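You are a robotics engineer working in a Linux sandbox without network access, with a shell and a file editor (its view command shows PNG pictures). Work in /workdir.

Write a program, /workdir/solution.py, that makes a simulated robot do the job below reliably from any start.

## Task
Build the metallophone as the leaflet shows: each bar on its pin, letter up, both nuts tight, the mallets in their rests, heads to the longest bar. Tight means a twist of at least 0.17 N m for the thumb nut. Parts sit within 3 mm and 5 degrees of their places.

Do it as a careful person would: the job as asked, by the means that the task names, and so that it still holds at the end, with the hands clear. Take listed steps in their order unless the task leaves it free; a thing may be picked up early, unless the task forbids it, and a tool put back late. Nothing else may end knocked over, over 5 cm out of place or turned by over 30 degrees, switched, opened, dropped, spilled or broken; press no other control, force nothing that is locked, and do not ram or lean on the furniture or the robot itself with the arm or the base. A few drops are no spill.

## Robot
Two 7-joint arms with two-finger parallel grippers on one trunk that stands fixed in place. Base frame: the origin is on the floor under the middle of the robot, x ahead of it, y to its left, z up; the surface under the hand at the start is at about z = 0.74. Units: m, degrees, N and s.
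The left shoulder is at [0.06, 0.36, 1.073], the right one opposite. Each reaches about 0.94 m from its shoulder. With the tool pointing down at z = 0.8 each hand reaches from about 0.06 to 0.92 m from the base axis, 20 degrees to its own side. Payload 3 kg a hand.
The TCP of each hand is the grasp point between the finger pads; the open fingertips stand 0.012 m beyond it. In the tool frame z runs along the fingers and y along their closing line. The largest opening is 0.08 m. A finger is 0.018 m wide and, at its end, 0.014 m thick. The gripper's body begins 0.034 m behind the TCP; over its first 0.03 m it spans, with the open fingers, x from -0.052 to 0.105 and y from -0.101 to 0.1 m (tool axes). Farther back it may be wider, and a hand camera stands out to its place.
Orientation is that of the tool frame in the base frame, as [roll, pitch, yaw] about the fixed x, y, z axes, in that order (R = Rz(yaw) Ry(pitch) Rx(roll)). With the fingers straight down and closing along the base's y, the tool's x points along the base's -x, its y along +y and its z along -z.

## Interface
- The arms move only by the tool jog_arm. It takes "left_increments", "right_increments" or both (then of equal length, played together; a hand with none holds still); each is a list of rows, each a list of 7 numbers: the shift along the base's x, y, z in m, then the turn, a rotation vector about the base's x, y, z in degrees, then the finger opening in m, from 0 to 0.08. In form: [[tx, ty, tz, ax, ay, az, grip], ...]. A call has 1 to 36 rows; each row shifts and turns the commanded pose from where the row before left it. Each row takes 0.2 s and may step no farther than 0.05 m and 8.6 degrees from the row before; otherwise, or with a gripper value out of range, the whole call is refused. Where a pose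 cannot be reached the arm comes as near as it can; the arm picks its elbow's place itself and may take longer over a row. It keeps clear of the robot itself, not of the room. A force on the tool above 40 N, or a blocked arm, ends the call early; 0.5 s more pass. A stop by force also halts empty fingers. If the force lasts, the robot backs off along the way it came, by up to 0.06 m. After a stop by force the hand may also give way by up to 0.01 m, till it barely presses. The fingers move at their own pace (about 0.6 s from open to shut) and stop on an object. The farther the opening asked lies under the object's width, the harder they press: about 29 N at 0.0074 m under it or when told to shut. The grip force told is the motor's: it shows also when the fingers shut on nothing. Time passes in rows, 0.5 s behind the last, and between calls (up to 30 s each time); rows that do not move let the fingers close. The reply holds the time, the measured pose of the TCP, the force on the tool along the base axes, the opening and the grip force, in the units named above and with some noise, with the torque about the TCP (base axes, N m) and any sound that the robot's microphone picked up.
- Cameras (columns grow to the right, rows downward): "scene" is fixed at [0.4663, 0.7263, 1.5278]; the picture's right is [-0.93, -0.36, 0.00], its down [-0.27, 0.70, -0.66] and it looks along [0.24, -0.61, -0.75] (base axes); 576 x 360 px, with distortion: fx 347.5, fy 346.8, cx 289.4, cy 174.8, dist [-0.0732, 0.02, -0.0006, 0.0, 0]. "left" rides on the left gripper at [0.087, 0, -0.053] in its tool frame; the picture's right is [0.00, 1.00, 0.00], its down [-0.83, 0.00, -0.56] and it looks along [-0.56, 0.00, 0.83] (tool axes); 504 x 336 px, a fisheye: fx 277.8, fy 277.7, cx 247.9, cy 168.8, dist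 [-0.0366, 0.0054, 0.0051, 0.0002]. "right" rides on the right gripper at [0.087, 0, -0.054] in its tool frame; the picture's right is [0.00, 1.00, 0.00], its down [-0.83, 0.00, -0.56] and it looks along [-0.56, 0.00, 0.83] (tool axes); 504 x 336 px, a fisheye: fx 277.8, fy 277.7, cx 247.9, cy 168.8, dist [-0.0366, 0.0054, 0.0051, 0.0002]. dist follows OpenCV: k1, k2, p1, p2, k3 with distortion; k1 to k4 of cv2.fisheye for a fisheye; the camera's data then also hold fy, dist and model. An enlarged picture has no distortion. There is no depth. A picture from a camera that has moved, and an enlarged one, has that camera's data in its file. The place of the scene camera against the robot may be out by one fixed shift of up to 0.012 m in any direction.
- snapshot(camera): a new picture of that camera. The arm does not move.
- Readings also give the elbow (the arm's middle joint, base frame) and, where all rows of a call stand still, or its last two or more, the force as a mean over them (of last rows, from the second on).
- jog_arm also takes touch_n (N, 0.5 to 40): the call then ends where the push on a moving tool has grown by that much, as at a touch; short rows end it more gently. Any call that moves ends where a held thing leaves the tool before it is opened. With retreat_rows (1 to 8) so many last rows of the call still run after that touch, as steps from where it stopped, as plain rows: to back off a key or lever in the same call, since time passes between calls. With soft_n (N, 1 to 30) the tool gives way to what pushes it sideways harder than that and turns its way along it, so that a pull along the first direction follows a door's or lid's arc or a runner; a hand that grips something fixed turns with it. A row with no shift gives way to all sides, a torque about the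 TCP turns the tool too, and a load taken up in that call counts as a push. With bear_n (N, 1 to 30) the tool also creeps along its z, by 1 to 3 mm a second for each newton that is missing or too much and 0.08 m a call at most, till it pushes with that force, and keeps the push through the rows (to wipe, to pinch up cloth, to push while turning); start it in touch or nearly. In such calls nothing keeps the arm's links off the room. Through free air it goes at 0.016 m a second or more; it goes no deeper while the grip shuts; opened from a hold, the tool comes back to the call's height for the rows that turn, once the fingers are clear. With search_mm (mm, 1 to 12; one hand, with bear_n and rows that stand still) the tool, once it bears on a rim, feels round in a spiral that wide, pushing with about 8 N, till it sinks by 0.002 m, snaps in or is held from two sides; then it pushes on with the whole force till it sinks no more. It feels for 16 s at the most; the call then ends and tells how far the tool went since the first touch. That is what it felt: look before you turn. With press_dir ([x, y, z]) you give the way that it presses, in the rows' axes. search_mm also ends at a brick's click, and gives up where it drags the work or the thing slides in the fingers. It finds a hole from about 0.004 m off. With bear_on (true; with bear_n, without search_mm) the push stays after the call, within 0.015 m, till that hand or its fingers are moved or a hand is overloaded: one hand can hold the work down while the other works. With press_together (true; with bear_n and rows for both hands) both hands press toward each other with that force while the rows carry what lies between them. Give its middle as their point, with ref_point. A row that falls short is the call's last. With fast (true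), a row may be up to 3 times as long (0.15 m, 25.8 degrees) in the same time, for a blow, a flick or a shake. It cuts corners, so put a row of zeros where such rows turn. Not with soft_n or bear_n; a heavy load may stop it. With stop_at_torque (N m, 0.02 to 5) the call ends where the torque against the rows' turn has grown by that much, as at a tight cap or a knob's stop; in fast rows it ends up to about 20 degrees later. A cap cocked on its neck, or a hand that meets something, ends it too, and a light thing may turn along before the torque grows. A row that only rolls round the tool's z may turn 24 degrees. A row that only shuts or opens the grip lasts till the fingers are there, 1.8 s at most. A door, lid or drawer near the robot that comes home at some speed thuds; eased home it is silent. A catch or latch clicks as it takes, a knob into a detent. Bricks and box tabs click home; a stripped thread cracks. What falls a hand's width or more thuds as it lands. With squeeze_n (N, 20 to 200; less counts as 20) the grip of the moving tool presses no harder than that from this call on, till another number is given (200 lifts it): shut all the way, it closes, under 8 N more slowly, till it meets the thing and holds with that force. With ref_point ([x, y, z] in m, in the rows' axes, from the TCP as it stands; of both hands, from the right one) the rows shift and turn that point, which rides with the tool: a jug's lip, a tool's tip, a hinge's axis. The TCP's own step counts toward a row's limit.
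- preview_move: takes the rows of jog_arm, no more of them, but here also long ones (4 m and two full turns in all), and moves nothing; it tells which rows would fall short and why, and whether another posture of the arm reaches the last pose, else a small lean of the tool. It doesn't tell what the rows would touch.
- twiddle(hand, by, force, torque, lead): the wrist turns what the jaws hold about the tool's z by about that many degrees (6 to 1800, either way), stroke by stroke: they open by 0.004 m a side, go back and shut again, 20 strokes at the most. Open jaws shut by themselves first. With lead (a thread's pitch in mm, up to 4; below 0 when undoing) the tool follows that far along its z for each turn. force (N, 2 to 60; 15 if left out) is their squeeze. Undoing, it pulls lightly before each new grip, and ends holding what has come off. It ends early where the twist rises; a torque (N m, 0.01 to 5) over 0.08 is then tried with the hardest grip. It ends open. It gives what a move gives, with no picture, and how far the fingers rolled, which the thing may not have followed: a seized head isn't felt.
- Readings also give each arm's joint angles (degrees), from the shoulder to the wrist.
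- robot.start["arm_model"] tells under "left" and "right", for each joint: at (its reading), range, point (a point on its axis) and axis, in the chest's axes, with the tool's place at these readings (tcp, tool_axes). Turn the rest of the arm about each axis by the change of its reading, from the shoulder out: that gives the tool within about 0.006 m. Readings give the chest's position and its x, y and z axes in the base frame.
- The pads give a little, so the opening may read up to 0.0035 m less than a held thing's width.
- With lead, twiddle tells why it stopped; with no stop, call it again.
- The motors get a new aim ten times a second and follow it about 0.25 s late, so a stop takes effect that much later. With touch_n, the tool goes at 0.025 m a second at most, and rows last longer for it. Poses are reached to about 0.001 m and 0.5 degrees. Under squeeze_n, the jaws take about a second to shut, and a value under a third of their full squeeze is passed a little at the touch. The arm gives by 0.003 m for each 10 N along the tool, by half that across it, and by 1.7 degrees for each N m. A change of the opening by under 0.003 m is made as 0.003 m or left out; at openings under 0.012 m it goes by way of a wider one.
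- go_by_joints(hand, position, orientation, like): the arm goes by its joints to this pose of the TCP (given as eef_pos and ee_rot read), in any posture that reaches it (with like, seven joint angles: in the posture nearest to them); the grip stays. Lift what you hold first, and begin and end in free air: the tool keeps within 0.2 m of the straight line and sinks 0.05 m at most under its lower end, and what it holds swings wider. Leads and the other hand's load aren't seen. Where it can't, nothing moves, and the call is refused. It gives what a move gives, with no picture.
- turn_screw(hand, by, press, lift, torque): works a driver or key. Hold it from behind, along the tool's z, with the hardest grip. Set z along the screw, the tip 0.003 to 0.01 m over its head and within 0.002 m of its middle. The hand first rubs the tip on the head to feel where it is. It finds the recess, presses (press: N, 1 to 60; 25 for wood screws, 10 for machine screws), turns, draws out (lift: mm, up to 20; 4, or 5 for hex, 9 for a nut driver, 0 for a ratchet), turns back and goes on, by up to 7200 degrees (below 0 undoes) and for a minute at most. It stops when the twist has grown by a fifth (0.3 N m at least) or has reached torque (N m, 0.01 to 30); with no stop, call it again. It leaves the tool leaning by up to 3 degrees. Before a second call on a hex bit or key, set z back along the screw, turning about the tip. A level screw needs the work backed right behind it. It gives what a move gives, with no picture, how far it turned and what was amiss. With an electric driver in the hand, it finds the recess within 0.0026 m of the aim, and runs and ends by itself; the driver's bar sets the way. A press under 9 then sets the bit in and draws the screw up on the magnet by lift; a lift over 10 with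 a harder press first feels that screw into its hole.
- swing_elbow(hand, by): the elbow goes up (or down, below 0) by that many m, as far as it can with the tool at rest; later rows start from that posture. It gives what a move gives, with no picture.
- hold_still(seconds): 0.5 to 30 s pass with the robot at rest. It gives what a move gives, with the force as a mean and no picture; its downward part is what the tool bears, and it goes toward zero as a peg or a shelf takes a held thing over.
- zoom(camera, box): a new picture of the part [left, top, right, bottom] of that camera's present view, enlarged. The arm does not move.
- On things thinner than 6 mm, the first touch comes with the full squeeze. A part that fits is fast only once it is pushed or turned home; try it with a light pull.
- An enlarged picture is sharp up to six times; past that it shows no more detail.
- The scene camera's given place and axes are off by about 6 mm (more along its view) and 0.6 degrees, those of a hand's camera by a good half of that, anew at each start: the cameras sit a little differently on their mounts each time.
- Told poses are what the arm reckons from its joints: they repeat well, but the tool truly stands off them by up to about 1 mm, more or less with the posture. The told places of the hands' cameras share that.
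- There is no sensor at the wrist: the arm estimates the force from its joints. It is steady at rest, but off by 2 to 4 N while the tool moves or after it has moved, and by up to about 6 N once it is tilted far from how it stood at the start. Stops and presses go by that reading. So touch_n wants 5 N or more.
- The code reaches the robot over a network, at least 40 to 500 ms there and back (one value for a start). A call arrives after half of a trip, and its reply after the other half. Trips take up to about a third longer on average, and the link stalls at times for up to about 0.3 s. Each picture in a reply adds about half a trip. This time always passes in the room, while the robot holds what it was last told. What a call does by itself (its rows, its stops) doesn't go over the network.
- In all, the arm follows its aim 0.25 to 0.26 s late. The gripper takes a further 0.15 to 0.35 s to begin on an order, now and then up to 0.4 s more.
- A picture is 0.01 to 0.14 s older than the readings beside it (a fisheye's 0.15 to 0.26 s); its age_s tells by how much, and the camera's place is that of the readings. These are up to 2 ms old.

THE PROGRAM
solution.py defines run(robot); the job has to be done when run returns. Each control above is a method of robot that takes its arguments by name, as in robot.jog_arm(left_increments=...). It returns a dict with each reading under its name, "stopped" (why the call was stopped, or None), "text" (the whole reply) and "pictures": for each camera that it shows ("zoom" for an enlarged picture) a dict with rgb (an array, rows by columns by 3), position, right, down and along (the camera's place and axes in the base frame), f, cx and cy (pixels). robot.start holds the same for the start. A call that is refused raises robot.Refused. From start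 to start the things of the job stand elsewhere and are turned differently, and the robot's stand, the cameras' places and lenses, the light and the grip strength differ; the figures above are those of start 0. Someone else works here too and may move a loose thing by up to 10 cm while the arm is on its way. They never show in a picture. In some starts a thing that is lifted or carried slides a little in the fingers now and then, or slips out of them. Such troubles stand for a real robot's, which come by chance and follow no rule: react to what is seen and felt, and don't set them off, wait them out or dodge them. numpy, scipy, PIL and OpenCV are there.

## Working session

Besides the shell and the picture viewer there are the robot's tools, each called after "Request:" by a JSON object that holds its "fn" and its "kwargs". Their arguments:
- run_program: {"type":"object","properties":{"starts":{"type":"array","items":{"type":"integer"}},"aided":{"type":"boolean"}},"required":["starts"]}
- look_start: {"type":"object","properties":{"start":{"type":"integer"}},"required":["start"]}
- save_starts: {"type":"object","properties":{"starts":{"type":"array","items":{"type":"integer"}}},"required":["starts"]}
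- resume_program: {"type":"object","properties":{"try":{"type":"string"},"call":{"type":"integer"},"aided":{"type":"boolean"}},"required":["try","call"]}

Start 0 reads:
time_s: 0.0
left_eef_pos: [0.5507, 0.1478, 1.0451]
left_ee_rot: [-179.9, -0.1, 180.0]
left_contact_force: [0.0, 0.0, 0.0]
left_torque: [0.0, 0.0, 0.0]
left_width: 0.0802
left_grip_force: 0.1
left_joint angles: [16.7, -0.7, 6.6, 123.3, 0.2, 57.4, 23.3]
left_elbow: [0.1319, 0.3279, 1.39]
right_eef_pos: [0.5597, -0.2284, 1.0588]
right_ee_rot: [180.0, 0.0, -179.9]
right_contact_force: [0.0, 0.0, 0.0]
right_torque: [0.0, 0.0, 0.0]
right_width: 0.0802
right_grip_force: 0.1
right_joint angles: [9.6, -4.4, 5.1, 125.6, 0.4, 58.8, 14.3]
right_elbow: [0.115, -0.3431, 1.394]
chest position: [-0.0, -0.0, 1.0731]
chest axes: [[1.0, -0.0004, 0.0], [0.0004, 1.0, 0.0], [0.0, 0.0, 1.0]]
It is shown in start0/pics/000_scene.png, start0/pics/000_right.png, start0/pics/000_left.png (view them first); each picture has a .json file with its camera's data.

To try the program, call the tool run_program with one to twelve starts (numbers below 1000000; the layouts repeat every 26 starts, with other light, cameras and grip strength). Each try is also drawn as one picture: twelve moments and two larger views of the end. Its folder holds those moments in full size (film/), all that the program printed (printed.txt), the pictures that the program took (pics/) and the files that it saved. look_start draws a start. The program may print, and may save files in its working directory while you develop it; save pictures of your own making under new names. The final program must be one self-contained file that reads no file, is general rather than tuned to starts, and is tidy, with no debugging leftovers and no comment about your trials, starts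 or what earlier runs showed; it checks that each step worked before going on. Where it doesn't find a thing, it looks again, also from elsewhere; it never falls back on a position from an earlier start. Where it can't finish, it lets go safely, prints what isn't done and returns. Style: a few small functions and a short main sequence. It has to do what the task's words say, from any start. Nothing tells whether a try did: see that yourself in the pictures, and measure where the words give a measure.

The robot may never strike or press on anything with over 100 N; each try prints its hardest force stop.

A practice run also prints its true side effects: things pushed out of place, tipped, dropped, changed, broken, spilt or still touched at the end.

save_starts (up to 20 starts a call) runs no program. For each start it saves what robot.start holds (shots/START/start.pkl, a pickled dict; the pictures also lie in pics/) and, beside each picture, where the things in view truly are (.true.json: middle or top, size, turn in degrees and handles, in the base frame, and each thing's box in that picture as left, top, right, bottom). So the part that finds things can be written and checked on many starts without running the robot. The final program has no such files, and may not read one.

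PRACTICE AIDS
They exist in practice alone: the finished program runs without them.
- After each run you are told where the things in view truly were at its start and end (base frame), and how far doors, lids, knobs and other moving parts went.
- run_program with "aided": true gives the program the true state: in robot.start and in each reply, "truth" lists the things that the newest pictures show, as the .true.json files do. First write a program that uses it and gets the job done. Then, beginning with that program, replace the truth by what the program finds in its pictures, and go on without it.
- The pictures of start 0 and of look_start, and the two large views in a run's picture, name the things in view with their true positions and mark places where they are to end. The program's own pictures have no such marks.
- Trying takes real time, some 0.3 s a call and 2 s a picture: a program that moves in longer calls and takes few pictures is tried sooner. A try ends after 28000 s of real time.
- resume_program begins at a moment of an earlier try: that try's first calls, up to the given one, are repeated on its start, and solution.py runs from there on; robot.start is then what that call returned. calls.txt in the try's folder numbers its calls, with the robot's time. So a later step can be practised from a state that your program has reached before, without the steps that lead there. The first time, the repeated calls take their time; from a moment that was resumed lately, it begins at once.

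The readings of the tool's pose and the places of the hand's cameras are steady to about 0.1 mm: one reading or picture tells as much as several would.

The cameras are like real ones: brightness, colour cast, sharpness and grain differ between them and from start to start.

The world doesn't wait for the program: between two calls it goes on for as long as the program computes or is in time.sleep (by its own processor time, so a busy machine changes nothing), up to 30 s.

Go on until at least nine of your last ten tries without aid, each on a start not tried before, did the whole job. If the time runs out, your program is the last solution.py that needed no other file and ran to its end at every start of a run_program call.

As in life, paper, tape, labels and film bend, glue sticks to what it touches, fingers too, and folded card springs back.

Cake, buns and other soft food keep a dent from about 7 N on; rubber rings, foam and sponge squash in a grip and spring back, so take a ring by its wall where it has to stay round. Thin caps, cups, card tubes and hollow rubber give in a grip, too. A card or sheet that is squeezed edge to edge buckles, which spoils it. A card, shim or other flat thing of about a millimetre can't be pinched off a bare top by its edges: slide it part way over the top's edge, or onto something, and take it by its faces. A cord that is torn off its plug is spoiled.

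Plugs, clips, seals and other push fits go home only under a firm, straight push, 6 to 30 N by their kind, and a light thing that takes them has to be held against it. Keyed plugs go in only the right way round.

```bash
cd /workdir; ls -laR . | head -50; cat start0/pics/*.json; nproc; free -g
```

```text
.:
total 16
drwxr-xr-x  4 agent agent 4096 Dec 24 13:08 .
drwxr-xr-x 22 root  root  4096 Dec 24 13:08 ..
drwxr-xr-x  2 agent agent 4096 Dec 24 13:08 pics
drwxr-xr-x  3 agent agent 4096 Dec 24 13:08 start0

./pics:
total 8
drwxr-xr-x 2 agent agent 4096 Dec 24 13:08 .
drwxr-xr-x 4 agent agent 4096 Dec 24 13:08 ..

./start0:
total 12
drwxr-xr-x 3 agent agent 4096 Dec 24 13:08 .
drwxr-xr-x 4 agent agent 4096 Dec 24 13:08 ..
drwxr-xr-x 2 agent agent 4096 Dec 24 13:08 pics

./start0/pics:
total 852
drwxr-xr-x 2 agent agent   4096 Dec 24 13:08 .
drwxr-xr-x 3 agent agent   4096 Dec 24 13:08 ..
-rw-r--r-- 1 agent agent    272 Jan  1  1970 000_left.json
-rw-r--r-- 1 agent agent 244233 Jan  1  1970 000_left.png
-rw-r--r-- 1 agent agent    272 Jan  1  1970 000_right.json
-rw-r--r-- 1 agent agent 273431 Jan  1  1970 000_right.png
-rw-r--r-- 1 agent agent    272 Jan  1  1970 000_scene.json
-rw-r--r-- 1 agent agent 330130 Jan  1  1970 000_scene.png
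{"position": [0.4644, 0.1473, 1.0975], "right": [-0.0027, 1.0, -0.0033], "down": [0.8279, 0.0041, 0.5609], "along": [0.5609, -0.0011, -0.8279], "f": 277.8, "cx": 247.9, "cy": 168.8, "fy": 277.7, "dist": [-0.0366, 0.0054, 0.0051, 0.0002], "model": "fisheye", "age_s": 0.23}{"position": [0.4722, -0.2281, 1.1126], "right": [-0.0039, 1.0, -0.002], "down": [0.8265, 0.0044, 0.5628], "along": [0.5628, 0.0005, -0.8265], "f": 277.8, "cx": 247.9, "cy": 168.8, "fy": 277.7, "dist": [-0.0366, 0.0054, 0.0051, 0.0002], "model": "fisheye", "age_s": 0.207}{"position": [0.4663, 0.7263, 1.5278], "right": [-0.9311, -0.3648, 0.0], "down": [-0.2744, 0.7003, -0.659], "along": [0.2404, -0.6136, -0.7521], "f": 347.5, "cx": 289.4, "cy": 174.8, "fy": 346.8, "dist": [-0.0732, 0.02, -0.0006, 0.0, 0], "model": "radial", "age_s": 0.105}2
               total        used        free      shared  buff/cache   available
Mem:               3           0           3           0           0           3
Swap:              0           0           0
```

View /workdir/start0/pics/000_scene.png

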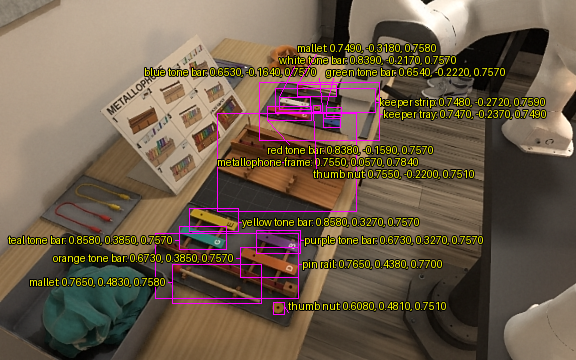

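View /workdir/start0/pics/000_right.png

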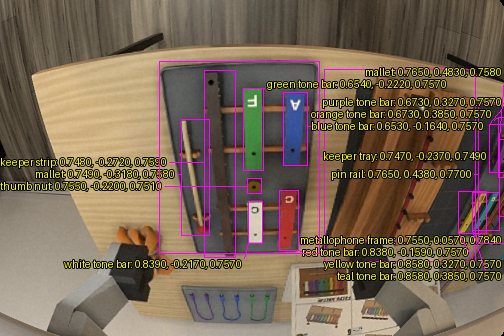

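View /workdir/start0/pics/000_left.png

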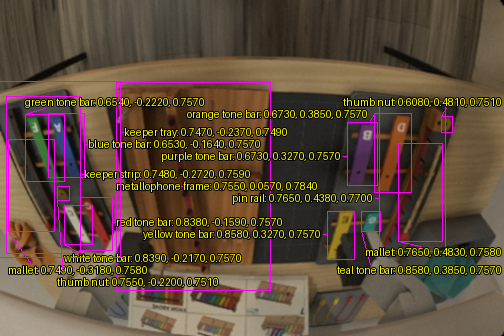

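Request:
{"fn": "save_starts", "kwargs": {"starts": [0,1,2,3,4,5,6,7,8,9,10,11,12]}}

```text
shots/0: start.pkl, pics/000_scene.true.json, pics/000_right.true.json, pics/000_left.true.json
shots/1: start.pkl, pics/000_scene.true.json, pics/000_right.true.json, pics/000_left.true.json
shots/2: start.pkl, pics/000_scene.true.json, pics/000_right.true.json, pics/000_left.true.json
shots/3: start.pkl, pics/000_scene.true.json, pics/000_right.true.json, pics/000_left.true.json
shots/4: start.pkl, pics/000_scene.true.json, pics/000_right.true.json, pics/000_left.true.json
shots/5: start.pkl, pics/000_scene.true.json, pics/000_right.true.json, pics/000_left.true.json
shots/6: start.pkl, pics/000_scene.true.json, pics/000_right.true.json, pics/000_left.true.json
shots/7: start.pkl, pics/000_scene.true.json, pics/000_right.true.json, pics/000_left.true.json
shots/8: start.pkl, pics/000_scene.true.json, pics/000_right.true.json, pics/000_left.true.json
shots/9: start.pkl, pics/000_scene.true.json, pics/000_right.true.json, pics/000_left.true.json
shots/10: start.pkl, pics/000_scene.true.json, pics/000_right.true.json, pics/000_left.true.json
shots/11: start.pkl, pics/000_scene.true.json, pics/000_right.true.json, pics/000_left.true.json
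shots/12: start.pkl, pics/000_scene.true.json, pics/000_right.true.json, pics/000_left.true.json
```

Request:
{"fn": "save_starts", "kwargs": {"starts": [13,14,15,16,17,18,19,20,21,22,23,24,25]}}

```text
shots/13: start.pkl, pics/000_scene.true.json, pics/000_right.true.json, pics/000_left.true.json
shots/14: start.pkl, pics/000_scene.true.json, pics/000_right.true.json, pics/000_left.true.json
shots/15: start.pkl, pics/000_scene.true.json, pics/000_right.true.json, pics/000_left.true.json
shots/16: start.pkl, pics/000_scene.true.json, pics/000_right.true.json, pics/000_left.true.json
shots/17: start.pkl, pics/000_scene.true.json, pics/000_right.true.json, pics/000_left.true.json
shots/18: start.pkl, pics/000_scene.true.json, pics/000_right.true.json, pics/000_left.true.json
shots/19: start.pkl, pics/000_scene.true.json, pics/000_right.true.json, pics/000_left.true.json
shots/20: start.pkl, pics/000_scene.true.json, pics/000_right.true.json, pics/000_left.true.json
shots/21: start.pkl, pics/000_scene.true.json, pics/000_right.true.json, pics/000_left.true.json
shots/22: start.pkl, pics/000_scene.true.json, pics/000_right.true.json, pics/000_left.true.json
shots/23: start.pkl, pics/000_scene.true.json, pics/000_right.true.json, pics/000_left.true.json
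shots/24: start.pkl, pics/000_scene.true.json, pics/000_right.true.json, pics/000_left.true.json
shots/25: start.pkl, pics/000_scene.true.json, pics/000_right.true.json, pics/000_left.true.json
```

```bash
cd /workdir; ls -R shots/0; cat shots/0/pics/000_scene.true.json; python3 -c "
import pickle
s=pickle.load(open('shots/0/start.pkl','rb'))
for k,v in s.items():
    if k=='pictures':
        for c,p in v.items(): print(c,{a:(b if a!='rgb' else b.shape) for a,b in p.items()})
    else: print(k,v)
"; python3 -V; python3 -c "
import cv2,scipy,numpy;print(cv2.__version__,scipy.__version__,numpy.__version__)"; pip list 2>/dev/null
```

```text
shots/0:
pics
start.pkl

shots/0/pics:
000_left.json
000_left.png
000_left.true.json
000_right.json
000_right.png
000_right.true.json
000_scene.json
000_scene.png
000_scene.true.json
{"time_s": 0.0, "things": [{"name": "metallophone frame", "centre": [0.755, 0.057, 0.784], "size": [0.37, 0.22, 0.089], "yaw": 177.0, "tilt": 0, "foot_top_z": [0.74, 0.829], "box": [217, 113, 356, 211]}, {"name": "pin rail", "centre": [0.765, 0.438, 0.77], "size": [0.368, 0.018, 0.033], "yaw": 0.0, "tilt": 0, "foot_top_z": [0.754, 0.787], "box": [155, 233, 298, 298]}, {"name": "keeper strip", "centre": [0.748, -0.272, 0.759], "size": [0.368, 0.018, 0.01], "yaw": 1.0, "tilt": 0, "foot_top_z": [0.754, 0.764], "box": [275, 88, 375, 112]}, {"name": "red tone bar", "centre": [0.838, -0.159, 0.757], "size": [0.025, 0.15, 0.006], "yaw": -89.0, "tilt": 0, "foot_top_z": [0.754, 0.76], "box": [267, 106, 311, 120]}, {"name": "orange tone bar", "centre": [0.673, 0.385, 0.757], "size": [0.025, 0.142, 0.006], "yaw": -90.0, "tilt": 0, "foot_top_z": [0.754, 0.76], "box": [240, 247, 298, 277]}, {"name": "yellow tone bar", "centre": [0.858, 0.327, 0.757], "size": [0.025,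 0.134, 0.006], "yaw": -90.0, "tilt": 0, "foot_top_z": [0.754, 0.76], "box": [189, 208, 238, 231]}, {"name": "green tone bar", "centre": [0.654, -0.222, 0.757], "size": [0.025, 0.13, 0.006], "yaw": -89.0, "tilt": 0, "foot_top_z": [0.754, 0.76], "box": [326, 107, 341, 116]}, {"name": "teal tone bar", "centre": [0.858, 0.385, 0.757], "size": [0.025, 0.123, 0.006], "yaw": -90.0, "tilt": 0, "foot_top_z": [0.754, 0.76], "box": [179, 226, 226, 249]}, {"name": "blue tone bar", "centre": [0.653, -0.164, 0.757], "size": [0.025, 0.116, 0.006], "yaw": -89.0, "tilt": 0, "foot_top_z": [0.754, 0.76], "box": [323, 118, 340, 127]}, {"name": "purple tone bar", "centre": [0.673, 0.327, 0.757], "size": [0.025, 0.109, 0.006], "yaw": -90.0, "tilt": 0, "foot_top_z": [0.754, 0.76], "box": [256, 230, 300, 253]}, {"name": "white tone bar", "centre": [0.839, -0.217, 0.757], "size": [0.025, 0.106, 0.006], "yaw": -89.0, "tilt": 0, "foot_top_z": [0.754, 0.76], "box": [279, 97, 310, 109]}, {"name": "mallet", "centre": [0.765, 0.483, 0.758], "size": [0.23, 0.022, 0.022], "yaw": 180.0, "tilt": 9, "foot_top_z": [0.745, 0.77], "box": [172, 264, 261, 303]}, {"name": "mallet", "centre": [0.749, -0.318, 0.758], "size": [0.23, 0.022, 0.022], "yaw": -179.0, "tilt": 9, "foot_top_z": [0.745, 0.77], "box": [297, 84, 336, 96]}, {"name": "thumb nut", "centre": [0.608, 0.481, 0.751], "size": [0.025, 0.025, 0.013], "yaw": 180.0, "tilt": 0, "foot_top_z": [0.745, 0.758], "box": [273, 302, 284, 314]}, {"name": "thumb nut", "centre": [0.755, -0.22, 0.751], "size": [0.025, 0.025, 0.013], "yaw": -146.0, "tilt": 0, "foot_top_z": [0.745, 0.758], "box": [313, 105, 320, 111]}, {"name": "keeper tray", "centre": [0.747, -0.237, 0.749], "size": [0.215, 0.385, 0.018], "yaw": -89.0, "tilt": 0, "foot_top_z": [0.74, 0.758], "box": [259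, 82, 379, 140]}]}stopped None
text time_s: 0.0
left_eef_pos: [0.5507, 0.1478, 1.0451]
left_ee_rot: [-179.9, -0.1, 180.0]
left_contact_force: [0.0, 0.0, 0.0]
left_torque: [0.0, 0.0, 0.0]
left_width: 0.0802
left_grip_force: 0.1
left_joint angles: [16.7, -0.7, 6.6, 123.3, 0.2, 57.4, 23.3]
left_elbow: [0.1319, 0.3279, 1.39]
right_eef_pos: [0.5597, -0.2284, 1.0588]
right_ee_rot: [180.0, 0.0, -179.9]
right_contact_force: [0.0, 0.0, 0.0]
right_torque: [0.0, 0.0, 0.0]
right_width: 0.0802
right_grip_force: 0.1
right_joint angles: [9.6, -4.4, 5.1, 125.6, 0.4, 58.8, 14.3]
right_elbow: [0.115, -0.3431, 1.394]
chest position: [-0.0, -0.0, 1.0731]
chest axes: [[1.0, -0.0004, 0.0], [0.0004, 1.0, 0.0], [0.0, 0.0, 1.0]]
time_s 0.0
left_eef_pos [0.5507, 0.1478, 1.0451]
left_ee_rot [-179.9, -0.1, 180.0]
left_contact_force [0.0, 0.0, 0.0]
left_torque [0.0, 0.0, 0.0]
left_width 0.0802
left_grip_force 0.1
left_joint angles [16.7, -0.7, 6.6, 123.3, 0.2, 57.4, 23.3]
left_elbow [0.1319, 0.3279, 1.39]
right_eef_pos [0.5597, -0.2284, 1.0588]
right_ee_rot [180.0, 0.0, -179.9]
right_contact_force [0.0, 0.0, 0.0]
right_torque [0.0, 0.0, 0.0]
right_width 0.0802
right_grip_force 0.1
right_joint angles [9.6, -4.4, 5.1, 125.6, 0.4, 58.8, 14.3]
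right_elbow [0.115, -0.3431, 1.394]
chest position [-0.0, -0.0, 1.0731]
chest axes [[1.0, -0.0004, 0.0], [0.0004, 1.0, 0.0], [0.0, 0.0, 1.0]]
scene {'position': array([0.4663, 0.7263, 1.5278]), 'right': array([-0.9311, -0.3648,  0.    ]), 'down': array([-0.2744,  0.7003, -0.659 ]), 'along': array([ 0.2404, -0.6136, -0.7521]), 'f': 347.5, 'cx': 289.4, 'cy': 174.8, 'fy': 346.8, 'dist': array([-0.0732,  0.02  , -0.0006,  0.    ,  0.    ]), 'model': 'radial', 'age_s': 0.105, 'rgb': (360, 576, 3)}
right {'position': array([ 0.4722, -0.2281,  1.1126]), 'right': array([-0.0039,  1.    , -0.002 ]), 'down': array([0.8265, 0.0044, 0.5628]), 'along': array([ 5.628e-01,  5.000e-04, -8.265e-01]), 'f': 277.8, 'cx': 247.9, 'cy': 168.8, 'fy': 277.7, 'dist': array([-0.0366,  0.0054,  0.0051,  0.0002]), 'model': 'fisheye', 'age_s': 0.207, 'rgb': (336, 504, 3)}
left {'position': array([0.4644, 0.1473, 1.0975]), 'right': array([-0.0027,  1.    , -0.0033]), 'down': array([0.8279, 0.0041, 0.5609]), 'along': array([ 0.5609, -0.0011, -0.8279]), 'f': 277.8, 'cx': 247.9, 'cy': 168.8, 'fy': 277.7, 'dist': array([-0.0366,  0.0054,  0.0051,  0.0002]), 'model': 'fisheye', 'age_s': 0.23, 'rgb': (336, 504, 3)}
arm_model {'left': {'at': [16.7, -0.65, 6.61, 123.32, 0.22, 57.41, 23.25], 'range': [[-164.0, 164.0], [-99.0, 99.0], [-164.0, 164.0], [6.0, 174.0], [-164.0, 164.0], [-33.0, 179.0], [-209.0, 119.0]], 'point': [[0.06, 0.36, 0.0], [0.06, 0.36, 0.0], [0.0566, 0.361, 0.316], [0.1323, 0.3284, 0.3169], [0.4701, 0.183, 0.1791], [0.4701, 0.183, 0.1791], [0.5508, 0.1482, 0.072]], 'axis': [[0.0, 0.0, -1.0], [0.2874, 0.9578, 0.0], [0.0109, -0.0033, -0.9999], [0.3958, 0.9184, 0.0013], [-0.7733, 0.3325, 0.5398], [0.3938, 0.9192, -0.002], [0.002, 0.0013, 1.0]], 'slides': [False, False, False, False, False, False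, False], 'tcp': [0.5506, 0.1481, -0.028], 'tool_axes': [[-1.0, -0.001, 0.002], [-0.001, 1.0, -0.0013], [-0.002, -0.0013, -1.0]]}, 'right': {'at': [9.57, -4.43, 5.13, 125.64, 0.43, 58.76, 14.32], 'range': [[-164.0, 164.0], [-99.0, 99.0], [-164.0, 164.0], [6.0, 174.0], [-164.0, 164.0], [-33.0, 179.0], [-209.0, 119.0]], 'point': [[0.06, -0.36, 0.0], [0.06, -0.36, 0.0], [0.0359, -0.3641, 0.3151], [0.1155, -0.3432, 0.3214], [0.4747, -0.2499, 0.1929], [0.4747, -0.2499, 0.1929], [0.56, -0.228, 0.0859]], 'axis': [[0.0, 0.0, 1.0], [-0.1663, 0.9861, 0.0], [-0.0762, -0.0129, 0.997], [-0.2535, 0.9673, -0.0069], [0.8281, 0.2133, -0.5183], [-0.2497, 0.9683, -0.0004], [0.0004, -0.0003, -1.0]], 'slides': [False, False, False, False, False, False, False], 'tcp': [0.56, -0.228, -0.0141], 'tool_axes': [[-1.0, -0.0024, -0.0004], [-0.0024, 1.0, -0.0003], [0.0004, -0.0003, -1.0]]}}
Python 3.13.15
4.12.0 1.16.1 2.3.5
```

Request:
{"fn": "look_start", "kwargs": {"start": 1}}

```text
time_s: 0.0
left_eef_pos: [0.4799, 0.07, 1.0035]
left_ee_rot: [180.0, 0.0, 180.0]
left_contact_force: [0.0, 0.0, 0.0]
left_torque: [0.0, 0.0, 0.0]
left_width: 0.08
left_grip_force: 0.0
left_joint angles: [29.5, -1.6, 5.1, 131.1, 0.2, 50.5, 34.5]
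left_elbow: [0.1199, 0.3179, 1.391]
right_eef_pos: [0.5635, -0.3686, 1.0764]
right_ee_rot: [-180.0, 0.0, 179.9]
right_contact_force: [0.0, 0.0, 0.0]
right_torque: [0.0, 0.0, 0.0]
right_width: 0.08
right_grip_force: 0.1
right_joint angles: [0.3, -7.7, -1.2, 126.6, -0.2, 61.1, -0.7]
right_elbow: [0.0999, -0.3618, 1.3971]
chest position: [0.0, 0.0001, 1.073]
chest axes: [[1.0, 0.0, 0.0], [0.0, 1.0, 0.0], [0.0, 0.0, 1.0]]
pictures: runs/003_start1/pics/000_scene.png, runs/003_start1/pics/000_right.png, runs/003_start1/pics/000_left.png
```

```bash
cd /workdir; mkdir -p tmp; python3 -c "
import cv2,numpy as np
for k in range(0,26,9):
    ims=[cv2.imread(f'shots/{i}/pics/000_scene.png') for i in range(k,min(k+9,26))]
    while len(ims)<9: ims.append(ims[0]*0)
    cv2.imwrite(f'tmp/sc{k}.png',np.vstack([np.hstack(ims[j*3:j*3+3]) for j in range(3)]))
"
python3 -c "
import json,pickle
for i in range(26):
    T={}
    for c in ('scene','left','right'):
        for t in json.load(open(f'shots/{i}/pics/000_{c}.true.json'))['things']:
            T[(t['name'],tuple(t['centre']))]=t
    s=pickle.load(open(f'shots/{i}/start.pkl','rb'))
    print(i,'L',s['left_eef_pos'],'R',s['right_eef_pos'],'scene',s['pictures']['scene']['position'], s['chest position'])
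    if i<6:
      for t in T.values(): print('   ',t['name'],t['centre'],t['size'],t['yaw'],t['tilt'])
    else:
      print('    ',' | '.join(f\"{t['name'].split()[0]} {t['centre']} {t['yaw']}\" for t in T.values() if t['name'] in ('metallophone frame','pin rail','keeper strip')), len(T))
"
```

```text
0 L [0.5507, 0.1478, 1.0451] R [0.5597, -0.2284, 1.0588] scene [0.4663 0.7263 1.5278] [-0.0, -0.0, 1.0731]
    metallophone frame [0.755, 0.057, 0.784] [0.37, 0.22, 0.089] 177.0 0
    pin rail [0.765, 0.438, 0.77] [0.368, 0.018, 0.033] 0.0 0
    keeper strip [0.748, -0.272, 0.759] [0.368, 0.018, 0.01] 1.0 0
    red tone bar [0.838, -0.159, 0.757] [0.025, 0.15, 0.006] -89.0 0
    orange tone bar [0.673, 0.385, 0.757] [0.025, 0.142, 0.006] -90.0 0
    yellow tone bar [0.858, 0.327, 0.757] [0.025, 0.134, 0.006] -90.0 0
    green tone bar [0.654, -0.222, 0.757] [0.025, 0.13, 0.006] -89.0 0
    teal tone bar [0.858, 0.385, 0.757] [0.025, 0.123, 0.006] -90.0 0
    blue tone bar [0.653, -0.164, 0.757] [0.025, 0.116, 0.006] -89.0 0
    purple tone bar [0.673, 0.327, 0.757] [0.025, 0.109, 0.006] -90.0 0
    white tone bar [0.839, -0.217, 0.757] [0.025, 0.106, 0.006] -89.0 0
    mallet [0.765, 0.483, 0.758] [0.23, 0.022, 0.022] 180.0 9
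    mallet [0.749, -0.318, 0.758] [0.23, 0.022, 0.022] -179.0 9
    thumb nut [0.608, 0.481, 0.751] [0.025, 0.025, 0.013] 180.0 0
    thumb nut [0.755, -0.22, 0.751] [0.025, 0.025, 0.013] -146.0 0
    keeper tray [0.747, -0.237, 0.749] [0.215, 0.385, 0.018] -89.0 0
1 L [0.4799, 0.07, 1.0035] R [0.5635, -0.3686, 1.0764] scene [0.3973 0.7225 1.3704] [0.0, 0.0001, 1.073]
    metallophone frame [0.74, -0.007, 0.784] [0.37, 0.22, 0.089] 175.0 0
    pin rail [0.765, 0.338, 0.77] [0.368, 0.018, 0.033] 0.0 0
    keeper strip [0.755, -0.363, 0.759] [0.368, 0.018, 0.01] 0.0 0
    red tone bar [0.847, -0.252, 0.757] [0.025, 0.15, 0.006] -90.0 0
    orange tone bar [0.672, 0.285, 0.757] [0.025, 0.142, 0.006] -90.0 0
    yellow tone bar [0.857, 0.227, 0.757] [0.025, 0.134, 0.006] -90.0 0
    green tone bar [0.662, -0.31, 0.757] [0.025, 0.13, 0.006] -90.0 0
    teal tone bar [0.857, 0.285, 0.757] [0.025, 0.123, 0.006] -90.0 0
    blue tone bar [0.662, -0.252, 0.757] [0.025, 0.116, 0.006] -90.0 0
    purple tone bar [0.672, 0.227, 0.757] [0.025, 0.109, 0.006] -90.0 0
    white tone bar [0.847, -0.31, 0.757] [0.025, 0.106, 0.006] -90.0 0
    mallet [0.765, 0.384, 0.758] [0.23, 0.022, 0.022] 180.0 9
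    mallet [0.755, -0.409, 0.758] [0.23, 0.022, 0.022] -180.0 9
    thumb nut [0.608, 0.381, 0.751] [0.025, 0.025, 0.013] -180.0 0
    thumb nut [0.598, -0.407, 0.751] [0.025, 0.025, 0.013] -180.0 0
    keeper tray [0.755, -0.328, 0.749] [0.215, 0.385, 0.018] -90.0 0
2 L [0.6647, 0.1638, 0.9944] R [0.5644, -0.3134, 1.0396] scene [-0.0066 -1.251   1.7144] [-0.0001, 0.0001, 1.073]
    metallophone frame [0.758, 0.021, 0.784] [0.37, 0.22, 0.089] -167.0 0
    pin rail [0.765, 0.388, 0.77] [0.368, 0.018, 0.033] 0.0 0
    keeper strip [0.76, -0.328, 0.759] [0.368, 0.018, 0.01] 1.0 0
    red tone bar [0.851, -0.216, 0.757] [0.025, 0.15, 0.006] -89.0 0
    orange tone bar [0.672, 0.335, 0.757] [0.025, 0.142, 0.006] -90.0 0
    yellow tone bar [0.857, 0.277, 0.757] [0.025, 0.134, 0.006] -90.0 0
    green tone bar [0.667, -0.277, 0.757] [0.025, 0.13, 0.006] -89.0 0
    teal tone bar [0.857, 0.335, 0.757] [0.025, 0.123, 0.006] -90.0 0
    blue tone bar [0.665, -0.219, 0.757] [0.025, 0.116, 0.006] -89.0 0
    purple tone bar [0.672, 0.277, 0.757] [0.025, 0.109, 0.006] -90.0 0
    white tone bar [0.852, -0.274, 0.757] [0.025, 0.106, 0.006] -89.0 0
    mallet [0.765, 0.434, 0.758] [0.23, 0.022, 0.022] 180.0 9
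    mallet [0.761, -0.374, 0.758] [0.23, 0.022, 0.022] -179.0 9
    thumb nut [0.608, 0.431, 0.751] [0.025, 0.025, 0.013] -180.0 0
    thumb nut [0.604, -0.374, 0.751] [0.025, 0.025, 0.013] -179.0 0
    pin rail tray [0.765, 0.353, 0.749] [0.215, 0.385, 0.018] -90.0 0
3 L [0.6196, 0.3093, 1.024] R [0.4921, -0.2055, 1.0754] scene [ 0.549  -0.5106  1.5778] [-0.0001, 0.0001, 1.0733]
    metallophone frame [0.76, 0.135, 0.784] [0.37, 0.22, 0.089] -171.0 0
    pin rail [0.765, 0.488, 0.77] [0.368, 0.018, 0.033] 0.0 0
    keeper strip [0.751, -0.232, 0.759] [0.368, 0.018, 0.01] -4.0 0
    red tone bar [0.85, -0.127, 0.757] [0.025, 0.15, 0.006] -94.0 0
    orange tone bar [0.673, 0.435, 0.757] [0.025, 0.142, 0.006] -90.0 0
    yellow tone bar [0.858, 0.377, 0.757] [0.025, 0.134, 0.006] -90.0 0
    green tone bar [0.662, -0.173, 0.757] [0.025, 0.13, 0.006] -94.0 0
    teal tone bar [0.858, 0.435, 0.757] [0.025, 0.123, 0.006] -90.0 0
    blue tone bar [0.665, -0.115, 0.757] [0.025, 0.116, 0.006] -94.0 0
    purple tone bar [0.673, 0.377, 0.757] [0.025, 0.109, 0.006] -90.0 0
    white tone bar [0.846, -0.185, 0.757] [0.025, 0.106, 0.006] -94.0 0
    mallet [0.765, 0.533, 0.758] [0.23, 0.022, 0.022] 180.0 9
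    mallet [0.747, -0.277, 0.758] [0.23, 0.022, 0.022] 176.0 9
    thumb nut [0.608, 0.531, 0.751] [0.025, 0.025, 0.013] 180.0 0
    thumb nut [0.58, -0.118, 0.751] [0.025, 0.025, 0.013] -152.0 0
    pin rail tray [0.765, 0.453, 0.749] [0.215, 0.385, 0.018] -90.0 0
4 L [0.4932, 0.1611, 1.0791] R [0.634, -0.2803, 0.9901] scene [-0.2967  1.1131  1.7501] [-0.0003, -0.0001, 1.0731]
    metallophone frame [0.742, 0.072, 0.784] [0.37, 0.22, 0.089] -89.0 0
    pin rail [0.765, 0.438, 0.77] [0.368, 0.018, 0.033] 0.0 0
    keeper strip [0.765, -0.281, 0.759] [0.368, 0.018, 0.01] 2.0 0
    red tone bar [0.852, -0.166, 0.757] [0.025, 0.15, 0.006] -88.0 0
    orange tone bar [0.673, 0.385, 0.757] [0.025, 0.142, 0.006] -90.0 0
    yellow tone bar [0.858, 0.327, 0.757] [0.025, 0.134, 0.006] -90.0 0
    green tone bar [0.67, -0.232, 0.757] [0.025, 0.13, 0.006] -88.0 0
    teal tone bar [0.858, 0.385, 0.757] [0.025, 0.123, 0.006] -90.0 0
    blue tone bar [0.667, -0.174, 0.757] [0.025, 0.116, 0.006] -88.0 0
    purple tone bar [0.673, 0.327, 0.757] [0.025, 0.109, 0.006] -90.0 0
    white tone bar [0.855, -0.224, 0.757] [0.025, 0.106, 0.006] -88.0 0
    mallet [0.765, 0.483, 0.758] [0.23, 0.022, 0.022] 180.0 9
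    mallet [0.767, -0.326, 0.758] [0.23, 0.022, 0.022] -178.0 9
    thumb nut [0.608, 0.481, 0.751] [0.025, 0.025, 0.013] 180.0 0
    thumb nut [0.61, -0.33, 0.751] [0.025, 0.025, 0.013] -178.0 0
    keeper tray [0.763, -0.246, 0.749] [0.215, 0.385, 0.018] -88.0 0
5 L [0.506, 0.219, 1.0207] R [0.5623, -0.2866, 1.0465] scene [0.6    0.8521 1.4282] [-0.0, -0.0, 1.073]
    metallophone frame [0.807, 0.088, 0.784] [0.37, 0.22, 0.089] -88.0 0
    pin rail [0.765, 0.438, 0.77] [0.368, 0.018, 0.033] 0.0 0
    keeper strip [0.765, -0.278, 0.759] [0.368, 0.018, 0.01] 0.0 0
    red tone bar [0.858, -0.167, 0.757] [0.025, 0.15, 0.006] -90.0 0
    orange tone bar [0.673, 0.385, 0.757] [0.025, 0.142, 0.006] -90.0 0
    yellow tone bar [0.857, 0.327, 0.757] [0.025, 0.134, 0.006] -90.0 0
    green tone bar [0.672, -0.225, 0.757] [0.025, 0.13, 0.006] -90.0 0
    teal tone bar [0.858, 0.385, 0.757] [0.025, 0.123, 0.006] -90.0 0
    blue tone bar [0.672, -0.167, 0.757] [0.025, 0.116, 0.006] -90.0 0
    purple tone bar [0.673, 0.327, 0.757] [0.025, 0.109, 0.006] -90.0 0
    white tone bar [0.858, -0.225, 0.757] [0.025, 0.106, 0.006] -90.0 0
    mallet [0.765, 0.484, 0.758] [0.23, 0.022, 0.022] -180.0 9
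    mallet [0.765, -0.324, 0.758] [0.23, 0.022, 0.022] 180.0 9
    thumb nut [0.595, 0.499, 0.752] [0.025, 0.025, 0.013] -57.0 7
    thumb nut [0.562, -0.33, 0.749] [0.025, 0.025, 0.013] 12.0 27
    keeper tray [0.765, -0.243, 0.749] [0.215, 0.385, 0.018] -90.0 0
6 L [0.5816, 0.1648, 1.0481] R [0.5484, -0.3511, 0.9869] scene [ 0.5637 -0.6081  1.6059] [-0.0001, 0.0, 1.073]
     metallophone [0.769, -0.058, 0.784] -174.0 | pin [0.765, 0.338, 0.77] 0.0 | keeper [0.753, -0.367, 0.759] -1.0 16
7 L [0.6277, 0.1164, 1.0769] R [0.5422, -0.3503, 1.0455] scene [0.2925 0.9863 1.6493] [-0.0001, 0.0, 1.0729]
     metallophone [0.799, 0.029, 0.784] -97.0 | pin [0.765, 0.388, 0.77] 0.0 | keeper [0.745, -0.333, 0.759] 0.0 16
8 L [0.5785, 0.179, 1.0386] R [0.4801, -0.2722, 1.0678] scene [ 0.3845 -0.7418  1.8298] [-0.0, -0.0, 1.073]
     metallophone [0.77, 0.011, 0.784] 172.0 | pin [0.765, 0.438, 0.77] 0.0 | keeper [0.765, -0.278, 0.759] 0.0 16
9 L [0.5679, 0.2206, 0.9958] R [0.472, -0.2315, 1.0563] scene [ 0.4498 -0.5518  1.5526] [0.0, 0.0, 1.073]
     metallophone [0.758, 0.07, 0.784] -88.0 | pin [0.765, 0.438, 0.77] 0.0 | keeper [0.761, -0.288, 0.759] -3.0 16
10 L [0.5255, 0.2348, 1.0602] R [0.5511, -0.3065, 1.0565] scene [ 0.5564 -0.5733  1.5381] [0.0001, 0.0001, 1.073]
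     metallophone [0.804, 0.086, 0.784] -90.0 | pin [0.765, 0.438, 0.77] 0.0 | keeper [0.757, -0.268, 0.759] 1.0 16
11 L [0.5274, 0.2243, 1.0575] R [0.5012, -0.1848, 1.0112] scene [0.5986 0.8629 1.4506] [-0.0001, 0.0, 1.073]
     metallophone [0.753, 0.127, 0.784] -96.0 | pin [0.765, 0.488, 0.77] 0.0 | keeper [0.763, -0.227, 0.759] 0.0 16
12 L [0.5425, 0.1792, 1.0924] R [0.5268, -0.2505, 1.0643] scene [0.383  0.833  1.4098] [0.0001, 0.0, 1.0729]
     metallophone [0.78, 0.125, 0.784] -92.0 | pin [0.765, 0.488, 0.77] 0.0 | keeper [0.775, -0.239, 0.759] 1.0 16
13 L [0.4137, 0.5857, 0.9964] R [0.4887, -0.3627, 1.0613] scene [0.5394 0.8241 1.6171] [-0.0001, -0.0001, 1.0729]
     metallophone [0.753, -0.022, 0.784] -87.0 | pin [0.851, 0.326, 0.77] -1.0 | keeper [0.771, -0.38, 0.759] -1.0 16
14 L [0.6564, 0.1962, 1.0763] R [0.6087, -0.3428, 0.9867] scene [0.217  0.6999 1.384 ] [0.0, 0.0001, 1.0731]
     metallophone [0.781, 0.071, 0.784] -91.0 | pin [0.765, 0.438, 0.77] 0.0 | keeper [0.749, -0.284, 0.759] -1.0 16
15 L [0.5382, 0.2032, 1.0561] R [0.5351, -0.236, 1.0202] scene [0.4958 0.7165 1.5842] [-0.0001, -0.0001, 1.0731]
     metallophone [0.757, 0.133, 0.784] -85.0 | pin [0.765, 0.488, 0.77] 0.0 | keeper [0.754, -0.23, 0.759] -4.0 16
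16 L [0.5519, 0.2378, 1.0941] R [0.5017, -0.1739, 1.089] scene [0.2442 1.0599 1.6376] [-0.0, -0.0001, 1.0729]
     metallophone [0.743, 0.086, 0.784] 180.0 | pin [0.765, 0.488, 0.77] 0.0 | keeper [0.764, -0.22, 0.759] 1.0 16
17 L [0.4999, 0.291, 1.0692] R [0.6785, -0.1681, 1.0506] scene [0.5027 0.7862 1.5758] [-0.0, 0.0001, 1.0728]
     metallophone [0.771, 0.22, 0.784] 3.0 | pin [0.765, 0.538, 0.77] 0.0 | keeper [0.773, -0.178, 0.759] 0.0 16
18 L [0.5079, 0.2484, 1.0871] R [0.5402, -0.1843, 1.0317] scene [0.3539 0.8246 1.3989] [-0.0003, 0.0, 1.073]
     metallophone [0.794, 0.133, 0.784] -94.0 | pin [0.765, 0.488, 0.77] 0.0 | keeper [0.764, -0.224, 0.759] -1.0 16
19 L [0.6241, 0.2823, 1.0728] R [0.5022, -0.2259, 1.0355] scene [0.3989 0.7861 1.4087] [-0.0, 0.0, 1.0728]
     metallophone [0.736, 0.079, 0.784] -84.0 | pin [0.765, 0.438, 0.77] 0.0 | keeper [0.754, -0.287, 0.759] 1.0 16
20 L [0.3798, 0.632, 1.0057] R [0.5377, -0.2899, 0.9883] scene [0.4099 0.6764 1.7418] [0.0001, 0.0001, 1.073]
     metallophone [0.803, 0.082, 0.784] -91.0 | pin [0.765, 0.438, 0.77] 0.0 | keeper [0.763, -0.273, 0.759] 2.0 16
21 L [0.5112, 0.2438, 1.0451] R [0.6168, -0.2383, 1.0297] scene [0.5564 0.6461 1.6209] [-0.0001, 0.0, 1.073]
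     metallophone [0.805, 0.084, 0.784] -90.0 | pin [0.765, 0.438, 0.77] 0.0 | keeper [0.773, -0.272, 0.759] 2.0 16
22 L [0.5676, 0.1898, 1.0249] R [0.5452, -0.2077, 1.0269] scene [0.2578 0.9293 1.7421] [0.0001, 0.0001, 1.073]
     metallophone [0.767, 0.074, 0.784] -86.0 | pin [0.765, 0.438, 0.77] 0.0 | keeper [0.755, -0.286, 0.759] 1.0 16
23 L [0.6195, 0.1596, 0.9962] R [0.5217, -0.3417, 0.9887] scene [0.0087 0.8466 1.5852] [-0.0, 0.0001, 1.0728]
     metallophone [0.766, 0.012, 0.784] -8.0 | pin [0.765, 0.388, 0.77] 0.0 | keeper [0.753, -0.329, 0.759] -6.0 16
24 L [0.5973, 0.1237, 1.0219] R [0.5288, -0.3842, 1.0502] scene [ 0.5041 -0.5798  1.5905] [-0.0001, -0.0001, 1.0729]
     metallophone [0.774, -0.041, 0.784] -180.0 | pin [0.765, 0.388, 0.77] 0.0 | keeper [0.748, -0.338, 0.759] 1.0 16
25 L [0.6062, 0.2713, 1.0705] R [0.5913, -0.3097, 0.991] scene [ 0.3147 -1.069   2.0603] [0.0001, -0.0001, 1.0729]
     metallophone [0.791, 0.076, 0.784] -88.0 | pin [0.765, 0.438, 0.77] 0.0 | keeper [0.769, -0.281, 0.759] 1.0 16
```

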